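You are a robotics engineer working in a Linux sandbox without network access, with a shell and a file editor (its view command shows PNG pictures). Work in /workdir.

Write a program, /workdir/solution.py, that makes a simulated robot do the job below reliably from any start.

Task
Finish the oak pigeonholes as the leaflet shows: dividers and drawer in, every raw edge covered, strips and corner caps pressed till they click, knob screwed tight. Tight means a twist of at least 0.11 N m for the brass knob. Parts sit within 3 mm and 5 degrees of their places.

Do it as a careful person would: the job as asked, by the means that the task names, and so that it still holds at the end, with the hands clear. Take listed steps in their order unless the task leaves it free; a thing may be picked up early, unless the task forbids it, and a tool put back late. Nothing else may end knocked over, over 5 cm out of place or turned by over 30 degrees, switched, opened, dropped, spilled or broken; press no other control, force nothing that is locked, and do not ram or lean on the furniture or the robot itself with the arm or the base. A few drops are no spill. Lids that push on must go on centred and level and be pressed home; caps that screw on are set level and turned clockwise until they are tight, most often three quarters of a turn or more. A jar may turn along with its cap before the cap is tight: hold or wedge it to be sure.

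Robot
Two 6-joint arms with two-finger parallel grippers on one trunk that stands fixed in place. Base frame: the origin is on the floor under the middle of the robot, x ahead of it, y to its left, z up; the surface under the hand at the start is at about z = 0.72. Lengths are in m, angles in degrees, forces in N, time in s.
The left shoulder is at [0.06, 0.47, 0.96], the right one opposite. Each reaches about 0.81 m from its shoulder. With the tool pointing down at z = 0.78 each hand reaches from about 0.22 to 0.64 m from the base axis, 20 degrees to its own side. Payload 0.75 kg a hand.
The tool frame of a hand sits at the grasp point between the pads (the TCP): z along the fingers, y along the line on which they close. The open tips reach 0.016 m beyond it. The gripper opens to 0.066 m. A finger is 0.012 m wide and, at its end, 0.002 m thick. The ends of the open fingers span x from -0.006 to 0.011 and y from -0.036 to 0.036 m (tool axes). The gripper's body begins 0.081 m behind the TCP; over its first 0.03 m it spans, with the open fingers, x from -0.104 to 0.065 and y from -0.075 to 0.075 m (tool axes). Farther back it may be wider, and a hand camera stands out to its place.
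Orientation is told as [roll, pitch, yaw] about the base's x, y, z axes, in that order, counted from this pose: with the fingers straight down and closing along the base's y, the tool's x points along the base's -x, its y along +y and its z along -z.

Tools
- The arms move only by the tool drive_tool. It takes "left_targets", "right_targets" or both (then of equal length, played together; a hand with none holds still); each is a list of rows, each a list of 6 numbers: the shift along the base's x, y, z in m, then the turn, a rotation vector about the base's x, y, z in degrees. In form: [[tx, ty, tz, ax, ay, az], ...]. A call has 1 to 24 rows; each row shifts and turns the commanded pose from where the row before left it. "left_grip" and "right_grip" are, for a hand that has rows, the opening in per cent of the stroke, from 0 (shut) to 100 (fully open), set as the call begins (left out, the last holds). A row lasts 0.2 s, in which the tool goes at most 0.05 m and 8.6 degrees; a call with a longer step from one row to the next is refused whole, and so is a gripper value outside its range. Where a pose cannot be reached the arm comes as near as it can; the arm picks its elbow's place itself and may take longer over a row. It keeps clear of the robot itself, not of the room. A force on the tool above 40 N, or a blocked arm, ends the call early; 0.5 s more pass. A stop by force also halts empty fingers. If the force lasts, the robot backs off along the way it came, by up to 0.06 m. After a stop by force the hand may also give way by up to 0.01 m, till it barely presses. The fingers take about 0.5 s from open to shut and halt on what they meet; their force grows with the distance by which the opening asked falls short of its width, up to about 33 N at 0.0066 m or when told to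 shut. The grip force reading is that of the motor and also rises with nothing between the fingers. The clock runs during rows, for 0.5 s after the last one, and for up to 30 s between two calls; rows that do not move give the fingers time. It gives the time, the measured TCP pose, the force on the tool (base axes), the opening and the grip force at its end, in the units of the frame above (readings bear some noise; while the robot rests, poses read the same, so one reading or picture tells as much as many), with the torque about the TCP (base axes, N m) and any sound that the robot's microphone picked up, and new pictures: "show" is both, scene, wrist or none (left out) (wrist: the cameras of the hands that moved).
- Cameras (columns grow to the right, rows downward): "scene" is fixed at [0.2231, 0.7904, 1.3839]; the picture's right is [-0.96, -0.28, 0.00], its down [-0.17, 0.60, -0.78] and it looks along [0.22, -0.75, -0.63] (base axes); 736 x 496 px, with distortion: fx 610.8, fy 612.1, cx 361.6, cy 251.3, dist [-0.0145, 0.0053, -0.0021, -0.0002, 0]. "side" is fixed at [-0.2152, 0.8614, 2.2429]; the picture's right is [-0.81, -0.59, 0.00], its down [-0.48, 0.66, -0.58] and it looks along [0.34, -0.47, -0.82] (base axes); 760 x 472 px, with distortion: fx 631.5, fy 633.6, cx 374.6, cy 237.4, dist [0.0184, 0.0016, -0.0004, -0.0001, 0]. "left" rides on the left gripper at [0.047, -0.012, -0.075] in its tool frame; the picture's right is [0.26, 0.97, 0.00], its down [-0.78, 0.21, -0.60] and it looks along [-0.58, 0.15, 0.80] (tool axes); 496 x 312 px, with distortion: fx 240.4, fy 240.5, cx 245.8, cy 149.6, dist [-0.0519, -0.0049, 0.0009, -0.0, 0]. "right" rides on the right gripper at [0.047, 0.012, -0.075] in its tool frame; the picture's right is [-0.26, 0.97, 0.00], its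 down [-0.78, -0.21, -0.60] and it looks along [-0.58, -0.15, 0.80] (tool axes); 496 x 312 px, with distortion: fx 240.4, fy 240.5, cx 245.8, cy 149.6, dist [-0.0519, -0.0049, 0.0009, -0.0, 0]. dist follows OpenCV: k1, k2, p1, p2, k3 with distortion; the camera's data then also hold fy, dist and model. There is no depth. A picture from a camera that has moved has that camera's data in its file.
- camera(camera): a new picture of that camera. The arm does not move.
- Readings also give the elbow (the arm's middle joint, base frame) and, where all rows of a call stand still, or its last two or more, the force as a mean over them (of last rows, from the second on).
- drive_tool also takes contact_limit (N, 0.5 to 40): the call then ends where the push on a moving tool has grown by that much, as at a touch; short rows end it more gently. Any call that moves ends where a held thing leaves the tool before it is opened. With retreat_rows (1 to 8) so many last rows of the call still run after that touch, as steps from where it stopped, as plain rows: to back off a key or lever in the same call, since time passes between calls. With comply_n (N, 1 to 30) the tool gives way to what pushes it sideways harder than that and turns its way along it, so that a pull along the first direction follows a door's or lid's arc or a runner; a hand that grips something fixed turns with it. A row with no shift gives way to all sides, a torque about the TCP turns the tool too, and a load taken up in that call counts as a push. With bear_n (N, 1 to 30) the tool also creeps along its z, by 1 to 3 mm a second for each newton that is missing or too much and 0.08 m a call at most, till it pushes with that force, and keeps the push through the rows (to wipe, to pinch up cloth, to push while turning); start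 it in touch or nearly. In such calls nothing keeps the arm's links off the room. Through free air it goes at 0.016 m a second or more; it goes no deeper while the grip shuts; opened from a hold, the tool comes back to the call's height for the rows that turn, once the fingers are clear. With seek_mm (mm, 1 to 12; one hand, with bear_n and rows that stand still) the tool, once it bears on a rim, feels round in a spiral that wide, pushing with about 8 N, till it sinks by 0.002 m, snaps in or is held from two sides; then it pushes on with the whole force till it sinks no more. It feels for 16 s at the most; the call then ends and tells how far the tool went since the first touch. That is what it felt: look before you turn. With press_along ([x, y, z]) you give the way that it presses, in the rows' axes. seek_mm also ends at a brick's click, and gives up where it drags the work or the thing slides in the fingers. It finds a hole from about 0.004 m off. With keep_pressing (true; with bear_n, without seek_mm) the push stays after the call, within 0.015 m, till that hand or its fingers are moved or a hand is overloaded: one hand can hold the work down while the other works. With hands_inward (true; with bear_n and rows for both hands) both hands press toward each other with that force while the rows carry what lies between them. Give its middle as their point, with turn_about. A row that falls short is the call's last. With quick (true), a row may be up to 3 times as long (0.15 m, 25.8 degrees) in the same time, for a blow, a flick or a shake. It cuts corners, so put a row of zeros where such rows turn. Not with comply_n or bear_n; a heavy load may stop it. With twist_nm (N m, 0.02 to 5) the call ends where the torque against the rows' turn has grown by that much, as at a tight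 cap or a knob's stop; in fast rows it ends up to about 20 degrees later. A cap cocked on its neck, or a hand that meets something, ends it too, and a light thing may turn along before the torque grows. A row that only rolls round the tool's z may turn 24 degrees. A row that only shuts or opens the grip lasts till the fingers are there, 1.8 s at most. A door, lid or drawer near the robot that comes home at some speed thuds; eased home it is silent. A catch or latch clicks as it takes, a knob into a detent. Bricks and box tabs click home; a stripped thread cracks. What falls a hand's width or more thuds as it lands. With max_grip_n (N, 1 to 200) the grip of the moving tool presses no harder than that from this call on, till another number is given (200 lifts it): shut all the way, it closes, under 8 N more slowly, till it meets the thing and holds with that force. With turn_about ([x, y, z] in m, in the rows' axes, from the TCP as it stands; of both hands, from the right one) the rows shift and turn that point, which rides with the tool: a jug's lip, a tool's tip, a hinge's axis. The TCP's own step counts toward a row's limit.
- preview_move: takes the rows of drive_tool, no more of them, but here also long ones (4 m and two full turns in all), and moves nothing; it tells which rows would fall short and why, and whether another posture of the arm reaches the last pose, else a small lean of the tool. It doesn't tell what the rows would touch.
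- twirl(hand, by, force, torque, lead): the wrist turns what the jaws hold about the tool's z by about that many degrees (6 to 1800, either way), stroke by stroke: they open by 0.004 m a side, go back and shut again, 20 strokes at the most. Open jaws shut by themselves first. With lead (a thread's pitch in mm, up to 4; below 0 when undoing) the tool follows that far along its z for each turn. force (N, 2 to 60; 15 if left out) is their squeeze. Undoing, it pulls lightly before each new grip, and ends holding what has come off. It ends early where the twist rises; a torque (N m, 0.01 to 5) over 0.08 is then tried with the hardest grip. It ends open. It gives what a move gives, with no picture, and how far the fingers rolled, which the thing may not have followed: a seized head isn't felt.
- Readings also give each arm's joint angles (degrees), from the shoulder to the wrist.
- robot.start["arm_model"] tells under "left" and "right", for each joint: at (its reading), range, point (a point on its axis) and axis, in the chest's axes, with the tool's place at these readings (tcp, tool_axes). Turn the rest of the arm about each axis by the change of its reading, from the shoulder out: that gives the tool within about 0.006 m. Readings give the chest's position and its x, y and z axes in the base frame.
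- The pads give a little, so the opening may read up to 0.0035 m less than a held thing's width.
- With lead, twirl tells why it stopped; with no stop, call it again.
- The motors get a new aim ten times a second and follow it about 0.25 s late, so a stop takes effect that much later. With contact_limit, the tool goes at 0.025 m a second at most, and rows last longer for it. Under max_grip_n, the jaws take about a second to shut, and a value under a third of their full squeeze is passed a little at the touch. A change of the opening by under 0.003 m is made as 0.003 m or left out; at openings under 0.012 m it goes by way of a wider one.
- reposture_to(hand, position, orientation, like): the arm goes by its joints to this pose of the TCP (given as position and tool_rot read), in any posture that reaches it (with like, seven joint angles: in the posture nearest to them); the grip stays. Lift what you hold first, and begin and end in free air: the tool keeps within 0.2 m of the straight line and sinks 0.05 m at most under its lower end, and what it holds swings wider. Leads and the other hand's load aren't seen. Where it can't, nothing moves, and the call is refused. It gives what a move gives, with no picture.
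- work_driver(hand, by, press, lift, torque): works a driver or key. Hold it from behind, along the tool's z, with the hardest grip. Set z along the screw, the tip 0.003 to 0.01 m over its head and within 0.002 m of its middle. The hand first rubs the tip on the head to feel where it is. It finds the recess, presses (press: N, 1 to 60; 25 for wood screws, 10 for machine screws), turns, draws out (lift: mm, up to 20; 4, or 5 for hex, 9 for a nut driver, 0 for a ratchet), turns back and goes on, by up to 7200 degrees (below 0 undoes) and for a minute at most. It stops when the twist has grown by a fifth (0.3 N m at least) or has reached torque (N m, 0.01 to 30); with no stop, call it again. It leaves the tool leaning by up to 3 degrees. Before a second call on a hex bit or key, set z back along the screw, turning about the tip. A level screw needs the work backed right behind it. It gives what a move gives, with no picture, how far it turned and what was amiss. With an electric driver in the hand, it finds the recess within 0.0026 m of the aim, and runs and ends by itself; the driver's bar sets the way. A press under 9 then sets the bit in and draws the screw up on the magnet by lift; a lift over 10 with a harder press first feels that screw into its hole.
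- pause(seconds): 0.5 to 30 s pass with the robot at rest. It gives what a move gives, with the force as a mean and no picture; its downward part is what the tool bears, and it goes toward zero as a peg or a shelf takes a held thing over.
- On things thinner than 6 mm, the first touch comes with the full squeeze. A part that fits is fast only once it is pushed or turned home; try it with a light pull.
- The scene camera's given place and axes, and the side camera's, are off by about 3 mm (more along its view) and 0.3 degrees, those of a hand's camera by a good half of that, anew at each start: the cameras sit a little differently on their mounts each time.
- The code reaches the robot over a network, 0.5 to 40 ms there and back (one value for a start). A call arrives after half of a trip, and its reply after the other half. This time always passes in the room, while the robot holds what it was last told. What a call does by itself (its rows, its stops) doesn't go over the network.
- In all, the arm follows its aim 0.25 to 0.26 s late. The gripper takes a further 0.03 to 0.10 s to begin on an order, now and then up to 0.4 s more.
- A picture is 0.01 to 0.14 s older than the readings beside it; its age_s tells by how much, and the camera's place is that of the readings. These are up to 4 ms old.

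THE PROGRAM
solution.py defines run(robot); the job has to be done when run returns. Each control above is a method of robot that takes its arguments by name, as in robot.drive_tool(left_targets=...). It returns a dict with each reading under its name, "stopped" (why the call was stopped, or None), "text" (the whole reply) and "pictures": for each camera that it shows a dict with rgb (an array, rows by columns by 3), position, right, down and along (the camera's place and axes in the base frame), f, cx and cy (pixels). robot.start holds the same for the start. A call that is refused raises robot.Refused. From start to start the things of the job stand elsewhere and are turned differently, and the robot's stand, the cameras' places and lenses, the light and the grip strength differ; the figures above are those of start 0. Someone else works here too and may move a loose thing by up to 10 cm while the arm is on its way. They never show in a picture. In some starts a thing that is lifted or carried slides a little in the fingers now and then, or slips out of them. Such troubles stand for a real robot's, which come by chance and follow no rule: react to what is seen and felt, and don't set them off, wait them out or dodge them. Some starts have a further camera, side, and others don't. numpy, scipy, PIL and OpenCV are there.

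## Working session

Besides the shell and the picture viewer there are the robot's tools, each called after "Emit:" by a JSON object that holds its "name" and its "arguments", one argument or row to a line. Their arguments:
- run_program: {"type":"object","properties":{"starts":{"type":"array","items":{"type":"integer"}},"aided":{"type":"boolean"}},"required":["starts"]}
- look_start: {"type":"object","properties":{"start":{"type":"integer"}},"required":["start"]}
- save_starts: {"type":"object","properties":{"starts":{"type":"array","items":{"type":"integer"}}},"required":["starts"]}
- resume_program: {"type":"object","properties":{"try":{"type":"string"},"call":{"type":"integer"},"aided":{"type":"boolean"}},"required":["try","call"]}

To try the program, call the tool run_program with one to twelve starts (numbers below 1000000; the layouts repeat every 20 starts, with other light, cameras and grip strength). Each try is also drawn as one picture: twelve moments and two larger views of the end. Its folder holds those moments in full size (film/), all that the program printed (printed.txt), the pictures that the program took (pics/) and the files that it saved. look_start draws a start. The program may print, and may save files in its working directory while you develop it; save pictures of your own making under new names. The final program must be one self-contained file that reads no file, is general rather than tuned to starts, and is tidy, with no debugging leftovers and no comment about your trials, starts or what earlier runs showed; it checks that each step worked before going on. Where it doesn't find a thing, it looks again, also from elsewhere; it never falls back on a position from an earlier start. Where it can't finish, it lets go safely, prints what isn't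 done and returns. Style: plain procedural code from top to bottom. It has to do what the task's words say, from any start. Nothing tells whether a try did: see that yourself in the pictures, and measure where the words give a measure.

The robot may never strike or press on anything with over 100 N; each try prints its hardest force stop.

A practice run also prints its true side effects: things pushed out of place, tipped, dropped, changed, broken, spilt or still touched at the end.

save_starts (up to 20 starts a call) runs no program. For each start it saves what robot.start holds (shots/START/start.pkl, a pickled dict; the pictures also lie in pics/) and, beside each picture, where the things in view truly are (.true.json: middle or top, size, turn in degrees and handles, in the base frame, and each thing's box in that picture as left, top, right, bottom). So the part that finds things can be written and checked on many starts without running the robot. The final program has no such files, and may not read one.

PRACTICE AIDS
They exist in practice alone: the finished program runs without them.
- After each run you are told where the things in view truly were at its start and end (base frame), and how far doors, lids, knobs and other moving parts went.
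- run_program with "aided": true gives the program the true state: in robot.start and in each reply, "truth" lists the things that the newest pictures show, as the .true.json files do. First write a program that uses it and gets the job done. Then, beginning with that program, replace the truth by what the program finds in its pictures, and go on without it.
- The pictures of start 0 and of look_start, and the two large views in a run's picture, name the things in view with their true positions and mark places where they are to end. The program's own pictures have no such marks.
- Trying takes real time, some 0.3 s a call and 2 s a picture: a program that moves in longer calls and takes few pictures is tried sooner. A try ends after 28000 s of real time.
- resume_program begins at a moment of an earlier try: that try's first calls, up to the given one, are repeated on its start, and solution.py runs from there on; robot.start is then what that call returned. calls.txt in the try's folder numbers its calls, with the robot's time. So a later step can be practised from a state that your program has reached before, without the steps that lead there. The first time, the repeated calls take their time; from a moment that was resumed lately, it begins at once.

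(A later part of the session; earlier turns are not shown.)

```bash
cd /workdir; cat src/e_track.py src/f_move.py src/g_plan.py
```

```text
# ---------------------------------------------------------------- where the hands really are

BASE, OFFSETS, MOUNT, LOCAL = (slice(i, i + 6) for i in range(0, 24, 6))
LOCAL_SPREAD = spread(0.6, 0.6, 0.6, 0.14, 0.14, 0.14)
SLIDE = spread(3, 0.3, 4, 1, 4, 1)
FINGER_HULLS = [np.array([(-1.5, 0, 16), (8.3, 0, 16), (8.3, 2, 16), (-1.5, 2, 16), (-28, 7, -60), (-28, 30, -60),
                          (22, 6, -50), (22, 30, -50)], float),
                np.array([(x, y, z) for x, z in ((20, -44), (31, -52), (31, -66), (0, -66)) for y in (7, 30)], float)]
FINGER_LINES = np.array([[(-2.64, 0.22, 12), (-19.39, 4.78, -35)], [(9.03, 3.45, 12), (18.52, 23.6, -35)]])
TIP = np.array([3.4, 0.0, 15.8])


def new_arm(start, hand):
    """An arm's readings, and the errors that lie between them and its true pose in the kit's frame."""
    geometry, tool = arm_geometry(start, hand), read_tool(start, hand)
    joints = inverse(geometry, tool, np.array(start[hand + "_joint angles"])[JOINTS])[0]
    cov = spread(6, 6, 6, 0.4, 0.4, 0.4, 0.5, 0.7, 0.9, 2, 2, 1.5, 1.2, 1.2, 1.8, 0.2, 0.2, 0.2, 0, 0, 0, 0, 0, 0)
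    cov[LOCAL, LOCAL] = LOCAL_SPREAD
    return {"hand": hand, "geometry": geometry, "joints": joints, "width": start[hand + "_grip_width"] * 1000,
            "base": pose(), "offsets": np.zeros(6), "local": np.zeros(6), "cov": cov,
            "mount": inv(tool) @ read_picture(start["pictures"][hand])["stated"],
            "aim": forward(geometry, joints + droop(geometry, joints))[0], "slack": np.zeros(6),
            "target": None, "force": np.zeros(3), "held": None, "grasp": pose(), "grasped": pose(), "play": None}


def tool_pose(arm):
    return arm["base"] @ forward(arm["geometry"], arm["joints"] + arm["offsets"])[0] @ from_step(arm["local"])


def joints_for(arm, target, near):
    """The joint readings at which the tool truly has this pose, and by how much they miss it."""
    wanted = inv(arm["base"]) @ target @ inv(from_step(arm["local"]))
    joints, miss = inverse(arm["geometry"], wanted, near + arm["offsets"])
    return joints - arm["offsets"], miss


def take_readings(cell, reply):
    """Follows both arms to their new readings; what was learnt for one spot fades as a hand leaves it."""
    cell["reply"] = reply
    cell["heard"] += str(reply.get("heard") or "")
    for hand, arm in cell["arms"].items():
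        tool = read_tool(reply, hand)
        moved = gap(tool, forward(arm["geometry"], arm["joints"])[0])
        kept = np.exp(-np.linalg.norm(moved[:3]) / 250 - np.linalg.norm(moved[3:]) / 60 - 0.01)
        arm["joints"] = inverse(arm["geometry"], tool, np.array(reply[hand + "_joint angles"])[JOINTS])[0]
        arm["width"] = reply[hand + "_grip_width"] * 1000
        arm["local"] *= kept
        arm["cov"][LOCAL] *= kept
        arm["cov"][:, LOCAL] *= kept
        arm["cov"][LOCAL, LOCAL] += (1 - kept ** 2) * LOCAL_SPREAD
        if arm["held"]:
            place_body(cell, arm["held"], tool_pose(arm) @ arm["grasp"])


def place_body(cell, name, T):
    cell["bodies"][name] = (cell["bodies"][name][0], T)


def camera_errors(arm):
    """How each of the arm's errors moves its camera, as a step in the camera's frame."""
    T, J, _ = forward(arm["geometry"], arm["joints"] + arm["offsets"])
    from_tool = step_map(inv(arm["mount"]))
    in_tool = np.r_[T[:3, :3].T @ J[:3], T[:3, :3].T @ J[3:]]
    return np.c_[step_map(inv(tool_pose(arm) @ arm["mount"])), from_tool @ in_tool, np.eye(6), from_tool]


def correct_arm(arm, H, step, info):
    """Spreads a measured step over the arm's errors (a Kalman update)."""
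    cov, prior = arm["cov"], H @ arm["cov"] @ H.T
    info = np.linalg.solve(np.eye(6) + info @ spread(0.15, 0.15, 0.15, 0.05, 0.05, 0.05), info)
    change = cov @ H.T @ np.linalg.solve(prior, step)
    cov -= cov @ H.T @ np.linalg.solve(np.eye(6) + info @ prior, info) @ H @ cov
    arm["cov"] = (cov + cov.T) / 2
    arm["base"] = from_step(change[BASE]) @ arm["base"]
    arm["offsets"] += change[OFFSETS]
    arm["mount"] = arm["mount"] @ from_step(change[MOUNT])
    arm["local"] += change[LOCAL]


def finger_points(arm, points, side):
    """Points of one finger in the camera's frame."""
    return apply(inv(arm["mount"]), (points + (0, arm["width"] / 2, 0)) * (1, side, 1))


def hand_view(arm, picture):
    """A hand camera's picture with its own fingers masked."""
    view = read_picture(picture)
    fingers = np.zeros(view["robot"].shape, np.uint8)
    for side in (-1, 1):
        for hull in FINGER_HULLS:
            mixes = np.linspace(hull[:, None], hull[None], 5).reshape(-1, 3)
            pixels = project(view, finger_points(arm, mixes, side))
            cv2.fillConvexPoly(fingers, cv2.convexHull(np.round(pixels).astype(np.int32)), 1)
    view["robot"] = np.maximum(view["robot"], cv2.dilate(fingers, np.ones((3, 3), np.uint8)))
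    return view


def calibrate_mount(arm, picture):
    """Finds how the camera sits on the hand from the outline of the fingers."""
    view = read_picture(picture)
    view["robot"][:] = 0
    for reach, tries in ((14, 60), (4, 0)):
        points, normals = [], []
        for side in (-1, 1):
            middle = project(view, finger_points(arm, FINGER_LINES.mean((0, 1)), side))
            for ends in FINGER_LINES:
                line = finger_points(arm, np.linspace(*ends, 30), side)
                pixels = project(view, line)
                normal = np.gradient(pixels, axis=0)[:, ::-1] * (1, -1)
                normal *= np.sign(normal[15] @ (pixels[15] - middle)) / np.hypot(*normal.T)[:, None]
                points.append(line)
                normals.append(normal)
        points = np.concatenate(points)
        edges = {"point": points, "pixel": project(view, points), "normal": np.concatenate(normals),
                 "before": np.full(len(points), ROBOT), "after": np.full(len(points), TABLE)}
        offsets, scores, _ = edge_candidates(view, edges, reach, 3)
        step, info = solve_edges(-edge_jacobian(view, edges, pose()), offsets, scores, np.zeros(6),
                                 arm["cov"][MOUNT, MOUNT], tries)
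        arm["mount"] = arm["mount"] @ from_step(step)
    correct_arm(arm, np.eye(24)[MOUNT], np.zeros(6), info / 4)


def locate_hand(cell, arm, view, wanted):
    """Corrects the arm's pose from a picture of things whose poses are known; tells whether they fitted."""
    H = camera_errors(arm)
    camera = tool_pose(arm) @ arm["mount"]
    step, info, fitted, shown = match(view, cell["bodies"], camera, wanted, camera, H @ arm["cov"] @ H.T, "camera")
    good = fitted > max(30, 0.45 * shown)
    if good:
        correct_arm(arm, H, step, info)
    NOTE("hand", arm["hand"], step, fitted, shown, "" if good else "BAD")
    return good


def locate_held(cell, arm, view):
    """Corrects where the held part sits in the fingers; tells whether it has slid."""
    tool, name = tool_pose(arm), arm["held"]
    place_body(cell, name, tool @ arm["grasped"])
    scene = view, cell["bodies"], tool @ arm["mount"], [name], tool @ pose(*TIP)
    step, _, fitted, shown = match(*scene, arm["play"], "bodies")
    far_step, _, far_fitted, far_shown = match(*scene, SLIDE, "bodies")
    slid = far_fitted > max(1.06 * fitted + 5, 0.5 * far_shown)
    NOTE("held", step, fitted, shown, "| far", far_step, far_fitted, far_shown, "SLID" if slid else "")
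    if slid or fitted > 0.35 * shown:
        arm["grasp"] = pose(*TIP) @ from_step(far_step if slid else step) @ pose(*-TIP) @ arm["grasped"]
    if slid:
        arm["grasped"] = arm["grasp"]
    place_body(cell, name, tool @ arm["grasp"])
    return slid


# ---------------------------------------------------------------- moving

def shifted(T, step):
    """The pose after a shift and a turn about its own origin, both in the parent's axes."""
    out = from_step(np.asarray(step, float))
    out[:3, :3] = out[:3, :3] @ T[:3, :3]
    out[:3, 3] += T[:3, 3]
    return out


def between(start, end, stride, turn):
    """Poses along the straight way, at most a stride (mm) and a turn (degrees) apart."""
    way = gap(end, start)
    count = max(1, int(np.ceil(max(np.linalg.norm(way[:3]) / stride, np.linalg.norm(way[3:]) / turn))))
    return [shifted(start, way * (i + 1) / count) for i in range(count)]


def send(cell, arm, aims, **options):
    """Commands these poses (base frame) row by row; gives the reply."""
    rows, last = [], arm["aim"]
    for aim in aims:
        for T in between(last, aim, 49, 8.5):
            rows.append((gap(T, last) * (1e-3, 1e-3, 1e-3, 1, 1, 1)).tolist())
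            last = T
    if "grip" in options:
        options[arm["hand"] + "_grip"] = float(np.clip(options.pop("grip") / 0.66, 0, 100))
    for first in range(0, len(rows), 24):
        reply = cell["robot"].drive_tool(**{arm["hand"] + "_targets": rows[first:first + 24]}, **options)
        take_readings(cell, reply)
        if reply["stopped"]:
            break
    arm["aim"] = last
    if reply["stopped"] or "out of reach" in reply["text"]:
        arm["slack"] = np.zeros(6)
        rest_aim(arm, 1.0)
    if reply["stopped"] and "twist_nm" not in options:
        raise Trouble(f"the {arm['hand']} hand was stopped: {reply['stopped']}")
    return reply


def rest_aim(arm, trust):
    """Draws the remembered aim toward the one that explains where the free arm has come to rest."""
    arm["aim"] = shifted(arm["aim"], trust * gap(aim_for(arm["geometry"], arm["joints"], arm["slack"]), arm["aim"]))


def joint_path(arm, targets, stride, turn, start=None):
    """Joint readings along straight lines through the targets, and the number of each one's target."""
    T = tool_pose(arm) if start is None else start
    path, legs = [joints_for(arm, T, arm["joints"])[0]], [0]
    low, high = arm["geometry"]["range"].T
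    for leg, target in enumerate(targets):
        steps = between(T, target, stride, turn)
        for i, T in enumerate(steps):
            joints, miss = joints_for(arm, T, path[-1])
            if miss > 0.1 or joints[2] < 22 or np.any(joints < low + 2) or np.any(joints > high - 2):
                raise Trouble(f"the {arm['hand']} arm can't reach {np.round(target[:3, 3])}")
            path.append(joints)
            legs.append(leg + (i + 1) / len(steps))
    return path, legs


def follow(cell, arm, path, forces, point, **options):
    """Leads the joints along a path in spite of droop and friction, while a point of the tool pushes with forces."""
    aims, last = [], path[0]
    for joints, force in zip(path[1:], forces[1:]):
        T, J, _ = forward(arm["geometry"], joints)
        force = force @ arm["base"][:3, :3]
        load = SOFTNESS * (np.degrees(force @ J[:3]) + np.cross(T[:3, :3] @ point, force) @ J[3:]) / 1000
        turning = np.abs(joints + load - last) > 0.06
        arm["slack"] = np.where(turning, np.sign(joints + load - last), arm["slack"])
        last = np.where(turning, joints + load, last)
        aims.append(aim_for(arm["geometry"], joints, arm["slack"], load))
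    return send(cell, arm, aims + aims[-1:], **options)


def move(cell, arm, *targets, stride=35.0, turn=7.0, **options):
    """Takes the tool through free air by these true poses of the kit's frame."""
    path, _ = joint_path(arm, targets, stride, turn)
    reply = follow(cell, arm, path, np.zeros((len(path), 3)), TIP, **options)
    rest_aim(arm, 0.6)
    arm["target"], arm["force"] = None, np.zeros(3)
    NOTE("move", arm["hand"], gap(tool_pose(arm), targets[-1]))
    return reply


def bear(cell, arm, *steps, point=TIP, stride=2.5, turn=1.0, **options):
    """Works in touch with things: each step is a pose to go toward and a force (N) to push with there."""
    targets, forces = zip(*steps)
    path, legs = joint_path(arm, targets, stride, turn, arm["target"])
    forces = np.array([arm["force"], *forces], float)
    forces = np.array([np.interp(legs, np.arange(len(forces)), column) for column in forces.T]).T
    arm["target"], arm["force"] = targets[-1], forces[-1]
    return follow(cell, arm, path, forces, point, **options)


def set_grip(cell, arm, width, **options):
    return send(cell, arm, [arm["aim"]], grip=width, **options)


def picture_from(cell, arm):
    reply = send(cell, arm, [arm["aim"]], show="wrist")
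    return hand_view(arm, reply["pictures"][arm["hand"]])


def tool_at(point, yaw, lean=0.0):
    """The tool's pose with its fingertips at this point; a positive lean points them along the yaw's direction."""
    return pose(*point, yaw, -lean) @ DOWN @ pose(*-TIP)


# ---------------------------------------------------------------- planning how a part is carried

WRIST = np.array([0.0, 0.0, -200.0])
EASY_REACH, FULL_REACH = 555.0, 590.0
PALM = np.array([(x, s * y, z) for x, y, z in ((-20, 75, -81), (20, 75, -81), (-104, 25, -81), (62, 28, -68))
                 for s in (-1, 1)], float)
STAND = pose(-152, 0, 84, 90)
OPEN_TO_TAKE, OPEN_TO_LEAVE = 14.0, 9.0


def raised(T, height):
    return pose(z=height) @ T


def to_shoulder(arm, T):
    """The way from the wrist to the shoulder when the tool has this pose."""
    return apply(arm["base"], arm["geometry"]["points"][1]) - apply(T, WRIST)


def reaches(arm, T):
    joints, miss = joints_for(arm, T, np.array([40.0, 20.0, 80.0, 0.0, 70.0, 40.0]))
    joints[5] = (joints[5] + 180) % 360 - 180
    low, high = arm["geometry"]["range"].T
    return miss < 0.1 and joints[4] > 15 and np.all((joints > low + 15) & (joints < high - 15))


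def hand_is_clear(bodies, T, width):
    """Whether the hand keeps off all bodies at this pose and opening."""
    hulls = [(hull + (0, min(width, 66) / 2, 0)) * (1, side, 1) for hull in FINGER_HULLS for side in (-1, 1)] + [PALM]
    points = np.concatenate([np.linspace(a, b, 20) for hull in hulls for i, a in enumerate(hull) for b in hull[:i]])
    margin = np.clip(0.5 + 0.15 * (TIP[2] - points[:, 2]), 0.5, 4.0)
    for shape, place in bodies.values():
        local = apply(inv(place) @ T, points)
        for lo, hi in shape["solids"]:
            if np.any(np.linalg.norm(local - np.clip(local, lo, hi), axis=1) < margin):
                return False
    return True


def entry_pose(part, plan, x, y, z, dip=0.0, roll=0.0):
    """The part's pose with the leading corner of its foot this far from the corner of the hole's mouth.

    x and y count toward that corner; dip and roll are shares of the part's full tilt.
    """
    (sx, sy), (length, width, depth) = plan["lead"], part["foot"]
    corner = pose(yaw=plan["yaw"]) @ pose(sx * length / 2, sy * width / 2, -depth)
    pitch = dip * np.degrees(part["dip"] / part["size"][0])
    tilt = pose(sx * x, sy * y, z, 0, sx * pitch, -sy * roll * part["roll"])
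    return raised(plan["seat"], part["travel"]) @ corner @ tilt @ inv(corner)


def plan_fits(cell, part, start, plan):
    """Whether the arm reaches all poses of a plan and the hand keeps clear in them."""
    arm, to_tool, width = cell["arms"][plan["hand"]], inv(plan["grasp"]), part["size"][1]
    others = {name: body for name, body in cell["bodies"].items() if name != part["name"]}
    take, tilted = start @ to_tool, entry_pose(part, plan, 0, 0, -part["bite"], 1, 1) @ to_tool
    leave = entry_pose(part, plan, 0, 0, -part["loose"]) @ to_tool
    poses = [take, raised(take, 50), leave, raised(leave, part["loose"] + 10), raised(tilted, 25)]
    return (all(np.linalg.norm(to_shoulder(arm, T)) < FULL_REACH and reaches(arm, T) for T in poses)
            and hand_is_clear({**others, "part": (part["shape"], start)}, take, width + OPEN_TO_TAKE)
            and hand_is_clear(others, leave, width + OPEN_TO_LEAVE)
            and (part["kind"] not in ("cap", "strip") or hand_is_clear(others, raised(tilted, 1.5), width)))


def best_grip(cell, part, start, goal):
    """The easiest way for one hand to take a part from one pose to another, or None."""
    length, plans = part["size"][0], []
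    bulk = length * part["size"][1] * part["foot"][2]
    alongs = np.linspace(-0.24, 0.24, 9) * length if part["kind"] in ("divider", "strip") else [0.0]
    for depth, yaw, lean, along in product(part["depths"], part["yaws"], range(0, 45, 5), alongs):
        to_tool = pose(yaw=yaw) @ tool_at((along, 0, 5 * np.sin(np.radians(lean)) - depth), 0, lean)
        effort = (lean / 30) ** 2 + (along / length / 0.18) ** 2 + (bulk * along / 1.5e6) ** 2
        effort += (part["depths"][0] - depth) / 12
        for (hand, arm), turn in product(cell["arms"].items(), part["turns"]):
            seat = goal @ pose(yaw=turn)
            tools = start @ to_tool, raised(seat, part["travel"]) @ to_tool
            ways = [to_shoulder(arm, T) for T in tools]
            if max(map(np.linalg.norm, ways)) < FULL_REACH:
                strain = sum((max(np.linalg.norm(way) - EASY_REACH, 0) / 20) ** 2 for way in ways)
                twist = sum(np.arctan2(way @ T[:3, 1], way @ T[:3, 0]) ** 2 for way, T in zip(ways, tools)) / 5
                lead = np.where(ways[1] @ (seat @ pose(yaw=yaw))[:3, :2] > 0, 1, -1)
                plans.append({"cost": effort + strain + twist, "hand": hand, "grasp": inv(to_tool), "depth": depth,
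                              "yaw": yaw, "seat": seat, "lead": lead, "final": goal is part["home"]})
                plans[-1]["dev"] = (hand, depth, yaw, lean, round(along), turn, [round(np.linalg.norm(w)) for w in ways])  # DEV
    plans.sort(key=lambda plan: plan["cost"])
    return next((plan for plan in plans if plan_fits(cell, part, start, plan)), None)


def resting_places(cell, part):
    """Where one hand can leave a part for the other: free-standing, or loose in a like part's empty place."""
    if part["kind"] == "divider":
        return [STAND]
    return [other["home"] for name, other in cell["parts"].items()
            if name not in cell["fitted"] and other is not part and other["size"] == part["size"]]


def plan_carry(cell, part):
    """The next leg of a part's way home."""
    start = cell["bodies"][part["name"]][1]
    plans = [best_grip(cell, part, start, part["home"])]
    if not plans[0] or plans[0]["cost"] > 3.5:
        for place in resting_places(cell, part):
            first, second = best_grip(cell, part, start, place), best_grip(cell, part, place, part["home"])
            if first and second:
                plans.append({**first, "cost": first["cost"] + second["cost"] + 3})
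    plans = [plan for plan in plans if plan]
    if not plans:
        raise Trouble(f"no hand can take the {part['name']} to its place")
    return min(plans, key=lambda plan: plan["cost"])
```

```bash
cd /workdir; cat src/h_job.py; cat dev/harness.py dev/lg.sh dev/mk.py dev/view.py dev/lib0.py tmp/j1.py
```

```text
# ---------------------------------------------------------------- getting about and looking

TRAVEL_HEIGHT = 135.0
PARKED = {"left": tool_at((-90, 330, 210), 0), "right": tool_at((-90, -330, 210), 0)}
CARCASS_PLAY = spread(0.6, 0.6, 0.1, 0.02, 0.02, 0.15)
IN_NEST = spread(0.7, 0.7, 0.3, 0.2, 0.2, 0.7)
ASTRAY = spread(3, 3, 0.5, 0.3, 0.3, 3)


def travel_pose(cell, arm, T):
    """The pose above T at which the hand and its load pass over everything, drawn in if that is far out."""
    lowest = apply(T, TIP)[2]
    if arm["held"]:
        lowest = min(lowest, apply(T @ arm["grasp"], (0, 0, -cell["parts"][arm["held"]]["foot"][2]))[2])
    T = raised(T, max(TRAVEL_HEIGHT - lowest, 0))
    way = to_shoulder(arm, T)
    return pose(*way[:2] * max(1 - 578 / np.linalg.norm(way), 0)) @ T


def travel(cell, arm, target, **options):
    """Goes up, across and down to the target, turning the hand whichever way round the wrist allows."""
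    up, over = travel_pose(cell, arm, tool_pose(arm)), travel_pose(cell, arm, target)
    way = [up, over, target]
    try:
        joint_path(arm, way, 35, 7)
    except Trouble:
        way.insert(1, shifted(up, gap(over, up) / 2))
        way[1] = shifted(way[1], (0, 0, 0, 0, 0, 180))
    move(cell, arm, *way, **options)


def call_up(cell, hand):
    """Gives one arm, with the other parked out of its way."""
    for other, arm in cell["arms"].items():
        if other != hand and np.linalg.norm(gap(PARKED[other], tool_pose(arm))[:3]) > 30:
            travel(cell, arm, PARKED[other])
    cell["arms"][hand]["cov"][BASE, BASE] += CARCASS_PLAY
    return cell["arms"][hand]


def look(cell, arm, at_carcass=False):
    """Takes a picture and corrects the hand and its load by it; gives the view, or None if nothing fitted."""
    view = picture_from(cell, arm)
    known = [name for name in cell["bodies"] if name not in cell["loose"]]
    good = at_carcass and locate_hand(cell, arm, view, ["carcass"] + cell["fitted"])
    good = good or locate_hand(cell, arm, view, known)
    if arm["held"]:
        locate_held(cell, arm, view)
    SNAP(cell)
    return view if good else None


def see_part(cell, arm, view, name, prior):
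    """Corrects a part's pose from a hand's view: True if it is there, False if not, None if it is out of sight."""
    T, fitted, shown = fit_body(cell["bodies"], view, tool_pose(arm) @ arm["mount"], name, cell["bodies"][name][1], prior)
    NOTE("see", name, gap(T, cell["bodies"][name][1]), fitted, shown)
    if shown < 12:
        return None
    if fitted > 0.45 * shown:
        place_body(cell, name, T)
    return fitted > 0.45 * shown


def search_view(cell, view, camera, name):
    """Looks for a part that has been moved but still stands upright; tells whether it was found."""
    shape, last = cell["bodies"][name]
    found, most = None, 20
    for T in likely_poses(view, camera, shape, pose(*last[:2, 3], cell["parts"][name]["foot"][2]), 130, 5):
        T, fitted, shown = fit_body(cell["bodies"], view, camera, name, T, ASTRAY)
        NOTE("search", name, to_step(T), fitted, shown)
        merit = fitted * (1.15 if T[:3, 0] @ last[:3, 0] > 0 else 1.0)
        if fitted > 0.55 * shown and merit > most:
            found, most = T, merit
    if found is not None:
        place_body(cell, name, found)
        cell["loose"].add(name)
    return found is not None


def search(cell, arm, name):
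    """Looks for a missing part from several sides."""
    x, y = cell["bodies"][name][1][:2, 3]
    for dx, dy, yaw in ((-90, 0, 0), (-50, 60, -50), (-50, -60, 50), (-140, 0, 0)):
        travel(cell, arm, tool_at((max(x + dx, -170), y + dy, 220), yaw))
        view = look(cell, arm)
        if view and search_view(cell, view, tool_pose(arm) @ arm["mount"], name):
            return
    raise Trouble(f"the {name} is nowhere to be seen")


# ---------------------------------------------------------------- taking a part

def still_there(cell, arm, name):
    """Looks whether the part, and the loose things about it, are where they were thought to be."""
    view = look(cell, arm)
    if not view:
        return None
    for other in [name] + sorted(cell["loose"] - {name}):
        if see_part(cell, arm, view, other, ASTRAY if other in cell["loose"] else IN_NEST) is False:
            search(cell, arm, other)
            return False
    return True


def take(cell, arm, part, plan):
    """Picks the part up; tells whether that worked."""
    name, width = part["name"], part["size"][1]

    def above(height):
        return raised(cell["bodies"][name][1] @ inv(plan["grasp"]), height)

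    travel(cell, arm, above(max(plan["depth"] + 35, 115 - apply(above(0), TIP)[2])), grip=width + OPEN_TO_TAKE)
    for height, stride in ((plan["depth"] + 14, 15), (0, 7)):
        if still_there(cell, arm, name) is False:
            return False
        move(cell, arm, above(height), stride=stride)
    look(cell, arm)
    if np.linalg.norm(gap(above(0), tool_pose(arm))[:3]) > 1.0:
        move(cell, arm, above(0))
    set_grip(cell, arm, 0)
    NOTE("grip", name, arm["width"], gap(tool_pose(arm), above(0)))
    if abs(arm["width"] - width + 1.2) > 2.5:
        set_grip(cell, arm, width + OPEN_TO_TAKE)
        move(cell, arm, above(plan["depth"] + 20), stride=10)
        return False
    # The closing fingers centre the part and turn it square to their faces.
    off = to_step(pose(*-TIP) @ inv(tool_pose(arm)) @ cell["bodies"][name][1] @ inv(plan["grasp"]) @ pose(*TIP))
    arm["grasp"] = arm["grasped"] = pose(*TIP) @ from_step(off * (1, 0, 1, 0, 1, 0)) @ pose(*-TIP) @ plan["grasp"]
    arm["held"], arm["play"] = name, spread(0.5, 0.3, 0.4, 1.2, 1.0, 0.8)
    cell["loose"].add(name)
    move(cell, arm, raised(tool_pose(arm), 20), stride=5)
    return True


# ---------------------------------------------------------------- putting a part in

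def entry_tool(arm, part, plan, *where):
    return entry_pose(part, plan, *where) @ inv(arm["grasp"])


def guide(cell, arm, part, plan, where, force, **options):
    """Leads the held part toward an entry pose while its foot pushes with a force (toward the corner, and up)."""
    force = (plan["seat"] @ pose(yaw=plan["yaw"]))[:3, :3] @ np.multiply(force, (*plan["lead"], 1))
    foot = apply(arm["grasp"], (0, 0, -part["foot"][2]))
    bear(cell, arm, (entry_tool(arm, part, plan, *where), force), point=foot, **options)
    NOTE("guide", np.array(where, float), to_step(inv(entry_pose(part, plan, 0, 0, 0)) @ cell["bodies"][part["name"]][1]), cell["reply"][arm["hand"] + "_force"])


def depth_in(cell, part, plan):
    """How deep the higher end of the held part's foot is in its hole."""
    length, _, depth = part["foot"]
    ends = apply(cell["bodies"][part["name"]][1], [(s * length / 2, 0, -depth) for s in (-1, 1)])
    return plan["seat"][2, 3] - depth + part["travel"] - ends[:, 2].max()


def enter(cell, arm, part, plan, shift):
    """Sets a corner of the tilted foot into the hole, slides it into the hole's corner and stands the part up."""
    (x, y), z = shift - np.array(part["short"]), -part["bite"]
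    down, depth = (-1.0 if part["bite"] < 2 else 0.0), min(5, part["loose"] - 0.5)
    move(cell, arm, entry_tool(arm, part, plan, x, y, 20, 1, 1), stride=12)
    look(cell, arm, True)
    move(cell, arm, entry_tool(arm, part, plan, x, y, 6 + 4 * (part["kind"] == "strip"), 1, 1), stride=5)
    guide(cell, arm, part, plan, (x, y, z, 1, 1), (0, 0, down))
    if part["dip"]:
        guide(cell, arm, part, plan, (1.2, y, z, 1, 1), (0.4, 0, down), stride=1)
        guide(cell, arm, part, plan, (1.2, y, z - 0.5, 0, 1), (0.4, 0, down - 0.5), turn=0.7)
        x = 0.8
    guide(cell, arm, part, plan, (x, 0.8, z - 1, 0, 1), (0, 0.6, down - 0.5), stride=1)
    guide(cell, arm, part, plan, (0, 0.2, -depth), (0, 0, -1.3), turn=1.5)
    NOTE("level", part["name"], depth_in(cell, part, plan), "of", depth)
    if depth_in(cell, part, plan) < (0.4 if part["loose"] < 20 else 0.7) * depth:
        return False
    depth = min(part["loose"], 12)
    lower(cell, arm, part, plan, depth, 3)
    look(cell, arm, True)
    NOTE("entered", part["name"], depth_in(cell, part, plan), "of", depth)
    return depth_in(cell, part, plan) > 0.6 * depth


def lower(cell, arm, part, plan, goal, tries):
    """Lets the part down to a depth, in short steps while it can still wedge, easing it sideways where it sticks."""
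    eases = [(0.5, 0.5), (1.5, 1.5), (-1, -1), (1.5, -1.5), (-1.5, 1.5), (2.5, 2.5), (-2, -2), (0, 0)]
    stuck = 0
    while stuck < tries and depth_in(cell, part, plan) < goal - 1.5:
        depth = depth_in(cell, part, plan)
        aim = min(depth + (7 if depth < 28 or stuck else 30), goal + 0.5)
        ease = np.array(eases[stuck % len(eases)]) * (1.0 if part["loose"] > 20 else 0.5)
        guide(cell, arm, part, plan, (*ease, -aim), (0, 0, -1 - 0.5 * stuck), stride=5)
        stuck = stuck + 1 if depth_in(cell, part, plan) < depth + 0.4 * (aim - depth) else 0
    return stuck < tries


def press(cell, arm, part, plan):
    """Presses the held part harder and harder; tells whether it clicked."""
    for force in (8, 12, 16, 21, 27):
        if "snap" in cell["heard"]:
            break
        guide(cell, arm, part, plan, (0, 0, -part["travel"]), (0, 0, -force))
    guide(cell, arm, part, plan, (0, 0, -part["travel"]), (0, 0, 0))
    return "snap" in cell["heard"]


def leave(cell, arm, part, plan):
    """Opens the fingers and lifts the hand off the part."""
    set_grip(cell, arm, part["size"][1] + OPEN_TO_LEAVE)
    arm["held"] = None
    place_body(cell, part["name"], raised(plan["seat"], 0 if plan["final"] else part["travel"] - part["loose"]))
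    move(cell, arm, raised(tool_pose(arm), plan["depth"] + 14), stride=10)


def put(cell, arm, part, plan):
    """Brings the held part to the plan's seat and leaves it there."""
    if np.allclose(plan["seat"][:3, 3], STAND[:3, 3]):
        for height, stride in ((100, 35), (25, 15)):
            target = raised(plan["seat"], height) @ inv(arm["grasp"])
            travel(cell, arm, target) if height > 50 else move(cell, arm, target, stride=stride)
            look(cell, arm)
        move(cell, arm, raised(plan["seat"], 5) @ inv(arm["grasp"]), stride=6)
        bear(cell, arm, (raised(plan["seat"], -1) @ inv(arm["grasp"]), (0, 0, -1)))
        return leave(cell, arm, part, plan)
    arm["cov"][BASE, BASE] += CARCASS_PLAY
    travel(cell, arm, travel_pose(cell, arm, entry_tool(arm, part, plan, 0, 0, 20, 1, 1)))
    look(cell, arm, True)
    cell["heard"] = ""
    for shift in ((0, 0), (-1.2, -0.6), (0.8, 0.8), (-1.5, 0.8), (1, -1.2)):
        if enter(cell, arm, part, plan, shift):
            if part["loose"] > 20:
                if not lower(cell, arm, part, plan, part["loose"], 12) and depth_in(cell, part, plan) < part["loose"] - 5:
                    raise Trouble(f"the {part['name']} sticks")
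                guide(cell, arm, part, plan, (0, 0, -part["loose"]), (0, 0, 0))
            if part["kind"] not in ("cap", "strip") or not plan["final"] or press(cell, arm, part, plan):
                return leave(cell, arm, part, plan)
        guide(cell, arm, part, plan, (0, 0, 15), (0, 0, 0), stride=4)
    raise Trouble(f"the {part['name']} doesn't go in")


def fit_part(cell, part):
    """Takes a part home, by way of the other hand where one doesn't reach."""
    name = part["name"]
    for _ in range(8):
        plan = plan_carry(cell, part)
        NOTE("PLAN", name, plan["dev"], plan["final"])
        arm = call_up(cell, plan["hand"])
        if not take(cell, arm, part, plan):
            continue
        put(cell, arm, part, plan)
        view = look(cell, arm, plan["final"])
        if view:
            see_part(cell, arm, view, name, spread(0.6, 0.6, 2, 0.5, 0.5, 0.5))
        SNAP(cell)
        if plan["final"]:
            place_body(cell, name, plan["seat"])
            cell["loose"].discard(name)
            cell["fitted"].append(name)
            return
        CHECK(cell, "staged " + name)
    raise Trouble(f"the {name} can't be picked up")


def tighten_knob(cell):
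    """Turns the knob clockwise, stroke by stroke, until its twist rises."""
    knob = cell["parts"]["knob"]

    def tool(yaw, height=0.0):
        return pose(*knob["home"][:3, 3] + (0, 0, height - 8.5), yaw) @ DOWN @ pose(z=-TIP[2])

    arm = call_up(cell, min(cell["arms"], key=lambda hand: np.linalg.norm(to_shoulder(cell["arms"][hand], tool(0)))))
    ahead = np.degrees(np.arctan2(*-to_shoulder(arm, tool(0))[1::-1]))
    travel(cell, arm, tool(ahead, 35), grip=42)
    look(cell, arm, True)
    move(cell, arm, tool(ahead), stride=8)
    stops = 0
    for stroke in range(14):
        look(cell, arm, True)
        move(cell, arm, tool(ahead + 70), tool(ahead + 140), turn=8)
        set_grip(cell, arm, 0, max_grip_n=12)
        NOTE("knob gripped", arm["width"], gap(tool_pose(arm), tool(ahead + 140)), cell["reply"][arm["hand"] + "_grasp_force"], cell["reply"][arm["hand"] + "_ft_torque"])
        for yaw in (ahead, ahead - 140):
            reply = bear(cell, arm, (tool(yaw), (0, 0, -2.5)), turn=7, twist_nm=0.16)
            NOTE("knob turned", arm["width"], gap(tool_pose(arm), tool(yaw)), reply[arm["hand"] + "_force"], reply[arm["hand"] + "_ft_torque"], reply["stopped"])
            if reply["stopped"]:
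                stops += 1
                break
        set_grip(cell, arm, 42, max_grip_n=200)
        yaw = np.degrees(np.arctan2(*-tool_pose(arm)[1::-1, 0]))
        move(cell, arm, tool(yaw), tool(ahead), turn=8)
        if stops == 2:
            break
    move(cell, arm, tool(ahead, 35), stride=12)
    view = look(cell, arm, True)
    see_part(cell, arm, view, "knob", spread(0.6, 0.6, 3, 0.5, 0.5, 0.5))
    call_up(cell, "left")
    call_up(cell, "right")


# ---------------------------------------------------------------- the job

def find_start(cell):
    """Finds the kit with the fixed cameras, then each hand with its own."""
    pictures = {name: picture for name, picture in cell["reply"]["pictures"].items() if name not in cell["arms"]}
    for swing in (0, -30, 25, None):
        kits = (find_kit(cell["bodies"], picture) for picture in pictures.values())
        kit = next((kit for kit in kits if kit is not None), None)
        if kit is not None:
            break
        if swing is None:
            raise Trouble("the kit is nowhere to be seen")
        for arm in cell["arms"].values():
            move(cell, arm, forward(arm["geometry"], np.array([swing, 0, 85, 0, 85, swing]))[0])
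        pictures = {name: cell["robot"].camera(camera=name)["pictures"][name] for name in pictures}
    for arm in cell["arms"].values():
        arm["base"] = inv(kit)
        move(cell, arm, PARKED[arm["hand"]])
    for (hand, arm), side in zip(cell["arms"].items(), (1, -1)):
        seen = 0
        for x, y, yaw in ((-120, 200, -30), (-90, 330, 0), (-130, 260, -15), (-60, 280, -50), (-90, 330, 0)):
            move(cell, arm, tool_at((x, side * y, 200), side * yaw))
            seen += look(cell, arm) is not None
            if seen == 2:
                break
        else:
            raise Trouble(f"the {hand} hand's camera doesn't find the kit")


def run(robot):
    parts = kit_parts()
    cell = {"robot": robot, "reply": robot.start, "heard": "", "parts": parts, "bodies": kit_bodies(parts),
            "fitted": [], "loose": {"drawer"}, "arms": {hand: new_arm(robot.start, hand) for hand in PARKED}}
    for hand, arm in cell["arms"].items():
        calibrate_mount(arm, robot.start["pictures"][hand])
    find_start(cell)
    for part in parts.values():
        fit_part(cell, part)
# dev-only: logging proxy, checkpoints
import pickle,time,copy,os,traceback
np.set_printoptions(precision=2,suppress=True,linewidth=250)
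DEV={'n':0,'t0':time.time(),'log':False}
def NOTE(*a):
    if DEV['log']:
        with open('log.txt','a') as o: print(DEV['n'],*[round(float(x),2) if isinstance(x,float) else x for x in a],file=o)
class Proxy:
    def __init__(s,robot): s._r=robot; s.start=robot.start; s.Refused=robot.Refused; DEV['log']=True
    def __getattr__(s,name):
        f=getattr(s._r,name)
        def call(**k):
            r=f(**k); DEV['n']+=1
            ex=[l for l in r['text'].split('\n') if not l.startswith(('left_','right_','chest','clock','left joints','right joints'))]
            if ex and name!='camera': NOTE('***',name,ex)
            DEV['last']=r
            with open('replies.pkl','ab') as o: pickle.dump((DEV['n'],name,k,r),o)
            return r
        return call
def slim(cell):
    return copy.deepcopy({k:v for k,v in cell.items() if k not in('robot','reply','bodies','parts')})|{'poses':{n:b[1].copy() for n,b in cell['bodies'].items()}}
def SNAP(cell,tag=''):
    if DEV['log']:
        with open('states.pkl','ab') as o: pickle.dump((DEV['n'],tag,slim(cell)),o)
def CHECK(cell,tag):
    SNAP(cell,'CHECK '+tag); NOTE('== CHECK',tag,'clock',cell['reply']['clock'],'real',round(time.time()-DEV['t0']),'cpu',round(time.process_time()))
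def stream(path):
    with open(path,'rb') as f:
        while True:
            try: yield pickle.load(f)
            except (EOFError,pickle.UnpicklingError): return
def fatten(s):
    parts=kit_parts(); B=kit_bodies(parts); cell=copy.deepcopy(s); poses=cell.pop('poses')
    cell['parts']=parts; cell['bodies']={n:(B[n][0],poses[n]) for n in poses}
    return cell
def RESUME(robot,run,call):
    import glob
    d=sorted(glob.glob(f'/workdir/runs/{run}*'))[0]
    s=[s for n,t,s in stream(d+'/states.pkl') if n==call][-1]
    cell=fatten(s); cell['robot']=Proxy(robot); cell['reply']=robot.start; DEV['n']=call
    return cell
def FRESH(robot):
    parts = kit_parts()
    cell = {"robot": Proxy(robot), "reply": robot.start, "heard": "", "parts": parts, "bodies": kit_bodies(parts),
            "fitted": [], "loose": {"drawer"}, "arms": {hand: new_arm(robot.start, hand) for hand in PARKED}}
    for hand, arm in cell["arms"].items():
        calibrate_mount(arm, robot.start["pictures"][hand])
    find_start(cell); CHECK(cell,'start')
    return cell
def JOB(cell,upto=None):
    try:
        for name,part in cell['parts'].items():
            if name not in cell['fitted']:
                fit_part(cell,part); CHECK(cell,name)
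            if name==upto: return
        tighten_knob(cell); CHECK(cell,'tight')
    except Exception:
        NOTE('FAILED',traceback.format_exc()); print(traceback.format_exc()[-300:]); CHECK(cell,'failed')
#!/bin/bash
# lg.sh RUN from to [grep -E pattern]
awk -v a=$2 -v b=$3 '$1+0>=a && $1+0<=b' /workdir/runs/$1*/log.txt | grep -E "${4:-.}" | tr -s ' ' | sed 's/\[ /[/g; s/ \]/]/g' | cut -c1-${W:-170}
import sys,glob
src=''.join(open(f).read() for f in sorted(glob.glob('/workdir/src/*.py')))
src=src.replace('COUNT(length)','int(length / 1.5) + 1')
open('/workdir/solution.py','w').write(src+'\n\n'+open('/workdir/dev/harness.py').read()+'\n\n'+open(sys.argv[1]).read())
import sys; sys.path.insert(0,'/workdir/dev')
from lib0 import *
run=sys.argv[1]; k=float(sys.argv[2]); cols=int(sys.argv[3]); Rp=replies(run); S=states(run); ims=[]
args=sys.argv[4:]
crop=None
if args and args[0].startswith('crop='): crop=[int(x) for x in args.pop(0)[5:].split(',')]
ids=[]
for a in args:
    raw=a.endswith('r'); a=a.rstrip('r')
    if '-' in a:
        lo,hi=map(int,a.split('-')); ids+=[(n,raw) for n in sorted(Rp) if lo<=n<=hi and Rp[n][2]['pictures']]
    else: ids.append((int(a),raw))
for n,raw in ids:
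    for h,p in Rp[n][2]['pictures'].items():
        if raw or n not in S or h not in('left','right'):
            im=cv2.resize(p['rgb'][...,::-1],None,fx=k,fy=k,interpolation=cv2.INTER_CUBIC)
        else:
            c=fatten(S[n]); a=c['arms'][h]
            im=overlay(hand_view(a,p),c['bodies'],tool_pose(a)@a['mount'],k)
        if crop: im=im[int(crop[1]*k):int(crop[3]*k),int(crop[0]*k):int(crop[2]*k)].copy()
        cv2.putText(im,f'{n}{h[0]}',(5,20),0,.6,(0,0,255),2); ims.append(im)
grid(ims,cols)
import glob
_cnt={'rec':None,'play':None}
def COUNT(length):
    if _cnt['play'] is not None: return next(_cnt['play'])
    c=int(length/1.5)+1
    if _cnt['rec'] is not None: _cnt['rec'].append(c)
    return c
for _f in sorted(glob.glob('/workdir/src/*.py')): exec(compile(open(_f).read(),_f,'exec'))
np.set_printoptions(precision=2,suppress=True,linewidth=170)
KIT0=pose(453,-15,738)
def overlay(view,bodies,camera,k=1.5,wanted=None,label=None,spacing=3,mask=False):
    e=outline(view,bodies,camera,wanted or list(bodies),spacing)
    rgb=view['rgb'].astype(np.uint8)[...,::-1].copy()
    if mask: rgb[view['robot']>0,0]=120
    im=cv2.resize(rgb,None,fx=k,fy=k,interpolation=cv2.INTER_CUBIC)
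    if len(e['id']):
        off,sc,hid=edge_candidates(view,e,4,2)
        ok=((np.abs(off)<1)&(sc>.3)).any(1)
        for p,o,h in zip(e['pixel'],ok,hid):
            q=np.round((p+.5)*k-.5).astype(int)
            if not h: im[q[1]:q[1]+(2 if k>1.2 else 1),q[0]:q[0]+(2 if k>1.2 else 1)]=(0,255,0) if o else (255,0,255)
    if label: cv2.putText(im,label,(5,20),0,.6,(0,0,255),2)
    return im
def grid(ims,cols,name='/workdir/tmp/m.png'):
    ims=list(ims); H=max(i.shape[0] for i in ims); W=max(i.shape[1] for i in ims)
    ims=[np.pad(i,((0,H-i.shape[0]),(0,W-i.shape[1]),(0,0))) for i in ims]
    while len(ims)%cols: ims.append(ims[0]*0)
    cv2.imwrite(name,np.vstack([np.hstack(ims[j:j+cols]) for j in range(0,len(ims),cols)]))
exec(open('/workdir/dev/harness.py').read())
def rundir(run): return sorted(glob.glob(f'/workdir/runs/{run}*'))[0]
def replies(run): return {n:(name,k,r) for n,name,k,r in stream(rundir(run)+'/replies.pkl')}
def states(run): return {n:s for n,t,s in stream(rundir(run)+'/states.pkl')}
def run(robot):
    JOB(FRESH(robot))
```

View /workdir/start0/pics/000_scene.png

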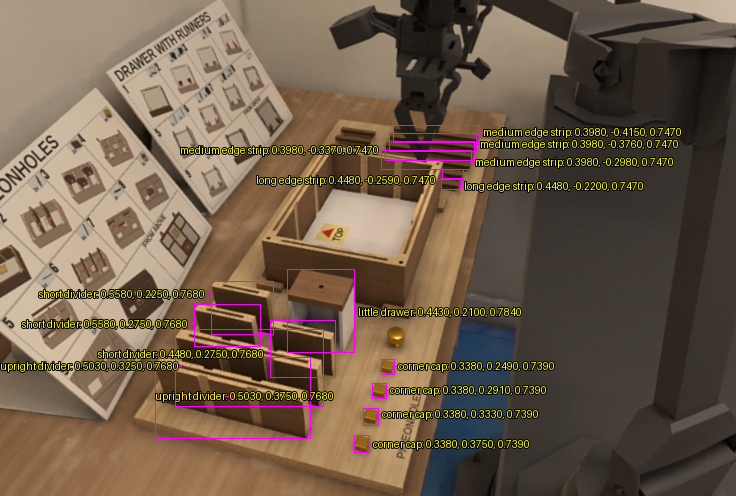

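```bash
cd /workdir; W=200 dev/lg.sh 018_start8 60 120; ls runs/018_start8 runs/018_start8/film | head -40
```

```text
60 move left [1.12 -0.73 0.62 0.08 -0.14 0.03]
61 hand left [0.19 -0.12 0.04 -0.02 0.05 0.] 549 593 
61 see right upright [0.61 -0.08 -0.64 -0.25 0.09 0.04] 223 227
61 == CHECK staged right upright clock 93.5 real 157 cpu 9
61 PLAN right upright ('right', 36, 180, 10, 0, 180, [487, 560]) True
62 move left [3.84 2.07 0.61 0.24 -0.08 0.03]
63 move right [-4.14 -1.59 -1.26 -0.12 -0.28 0.15]
64 hand right [0.65 -2.61 -0.92 0.16 0. 0.33] 485 558 
64 see right upright [-0.21 0.37 0.37 0.25 0. 0.03] 200 225
64 see drawer [-0.16 1.01 0.07 0.02 0.03 -0.21] 16 16
65 move right [0.11 -0.56 -0.58 -0.05 -0.01 -0.11]
66 hand right [0.16 -0.43 -0.2 -0. -0.03 0.01] 424 511 
66 see right upright [-0.07 -0.36 0.11 0.14 0.02 0.01] 206 230
66 see drawer [-0.01 -0.02 -0. 0.01 0.01 -0.58] 18 18
67 move right [1.32 0.03 3.09 -0. 0.13 0.1]
68 hand right [0.24 -0.04 0.08 0.03 -0.05 -0.02] 187 244 
69 move right [0.7 -0.51 0.4 -0.01 0.1 0.02]
70 grip right upright 15.4 [0.52 -0.6 0.21 -0.11 0.11 0.01]
71 move right [-1.1 -1.68 -3.07 -0.52 0.25 -0.04]
72 move right [1.99 0. -2.44 -0.54 -0.07 0.02]
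73 hand right [0.42 -0.17 0.61 -0.01 -0.01 0.09] 548 615 
73 held [-0.13 -0.08 0.07 -0.61 -0.15 0.11] 176 272 | far [-0.2 -0.09 0.14 -0.6 -0.16 0.11] 179 272 
74 move right [1.38 0.61 1. 0.08 -0.1 -0.15]
75 hand right [-0.31 0.17 0.08 0.01 0.03 0.01] 580 638 
75 held [-0.12 -0.08 0.06 -0.6 -0.14 0.11] 178 272 | far [-0.17 -0.09 0.11 -0.6 -0.16 0.1] 178 272 
76 move right [0.27 0.74 0.38 -0.24 -0.05 -0.14]
77 guide [-2.5 -3. -2.5 1. 1.] [1.3 26.31 -1.12 -19.78 1.87 0.39] [0.3, -0.2, 0.2]
78 guide [1.2 -3. -2.5 1. 1.] [4.11 27.25 -1.79 -20.19 1.83 0.27] [6.7, 3.9, -3.3]
79 guide [1.2 -3. -3. 0. 1.] [1.64 27.81 -4.47 -19.8 0.19 -0.02] [-3.5, -3.0, -0.5]
80 guide [0.8 0.8 -3.5 0. 1.] [1.39 29.46 -5.68 -20.12 0.06 -0.3] [5.7, 7.6, -2.9]
81 guide [0. 0.2 -5.] [0.42 1.44 -7.98 0.25 -0.34 -0.17] [-5.6, -7.0, -1.3]
81 level right upright 7.41 of 5
82 guide [0.5 0.5 -12.5] [0.45 1.64 -15.93 -0.04 -0.05 0.01] [3.1, 1.5, 1.9]
83 hand right [-0.05 0.2 -0.11 0.02 -0.07 0.09] 528 606 
83 held [-0.11 -0.09 0. -0.33 0.15 0.56] 204 261 | far [-0.12 -0.09 0.02 -0.33 0.14 0.56] 203 260 
83 entered right upright 15.19 of 12
84 guide [0.5 0.5 -22.19] [0.96 0.45 -17.62 0.16 0.24 -0.12] [-0.5, 1.1, 11.3]
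85 guide [1.5 1.5 -24.23] [1.11 0.48 -18.08 -0.13 0.54 -0.03] [0.1, 0.4, 11.8]
86 guide [-1. -1. -24.17] [0.91 -0.31 -18.23 0.36 0.13 -0.07] [-10.0, -9.7, 7.3]
87 guide [1.5 -1.5 -25.01] [1. 0.13 -18.61 -0.23 0.44 -0.01] [1.0, -0.8, 13.8]
88 guide [-1.5 1.5 -24.86] [0.84 0. -18.78 -0.33 0.25 -0.01] [-1.1, -0.4, 11.2]
89 guide [2.5 2.5 -25.36] [1.36 0.98 -19.02 -0.83 0.66 -0.15] [8.4, 6.7, 3.7]
90 guide [-2. -2. -24.89] [0.31 -0.79 -19.2 0.46 -0.17 -0.02] [-10.8, -9.5, 9.9]
91 guide [0. 0. -25.91] [0.57 -0.3 -19.43 -0.14 0.35 -0.14] [0.8, 0.9, 14.2]
92 guide [0.5 0.5 -25.84] [1.07 0.02 -19.79 -0.33 0.55 -0.06] [1.2, 2.8, 15.1]
93 guide [1.5 1.5 -25.87] [1.23 0.45 -20.04 -0.62 0.85 -0.06] [3.2, 2.8, 14.1]
94 guide [-1. -1. -25.6] [0.82 -0.25 -20.43 0.06 0.24 -0.17] [-5.8, -6.9, 11.3]
95 guide [1.5 -1.5 -27.02] [0.95 0.03 -20.62 -0.33 0.45 -0.06] [0.4, 0.4, 17.5]
95 FAILED Traceback (most recent call last):
95 == CHECK failed clock 146.8 real 258 cpu 14
runs/018_start8:
calls.txt
film
film.png
log.txt
pics
printed.txt
replies.pkl
solution.py
states.pkl

runs/018_start8/film:
00_0s.png
01_11s.png
02_22s.png
03_33s.png
04_47s.png
05_59s.png
06_81s.png
07_93s.png
08_105s.png
09_118s.png
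10_133s.png
11_147s.png
```

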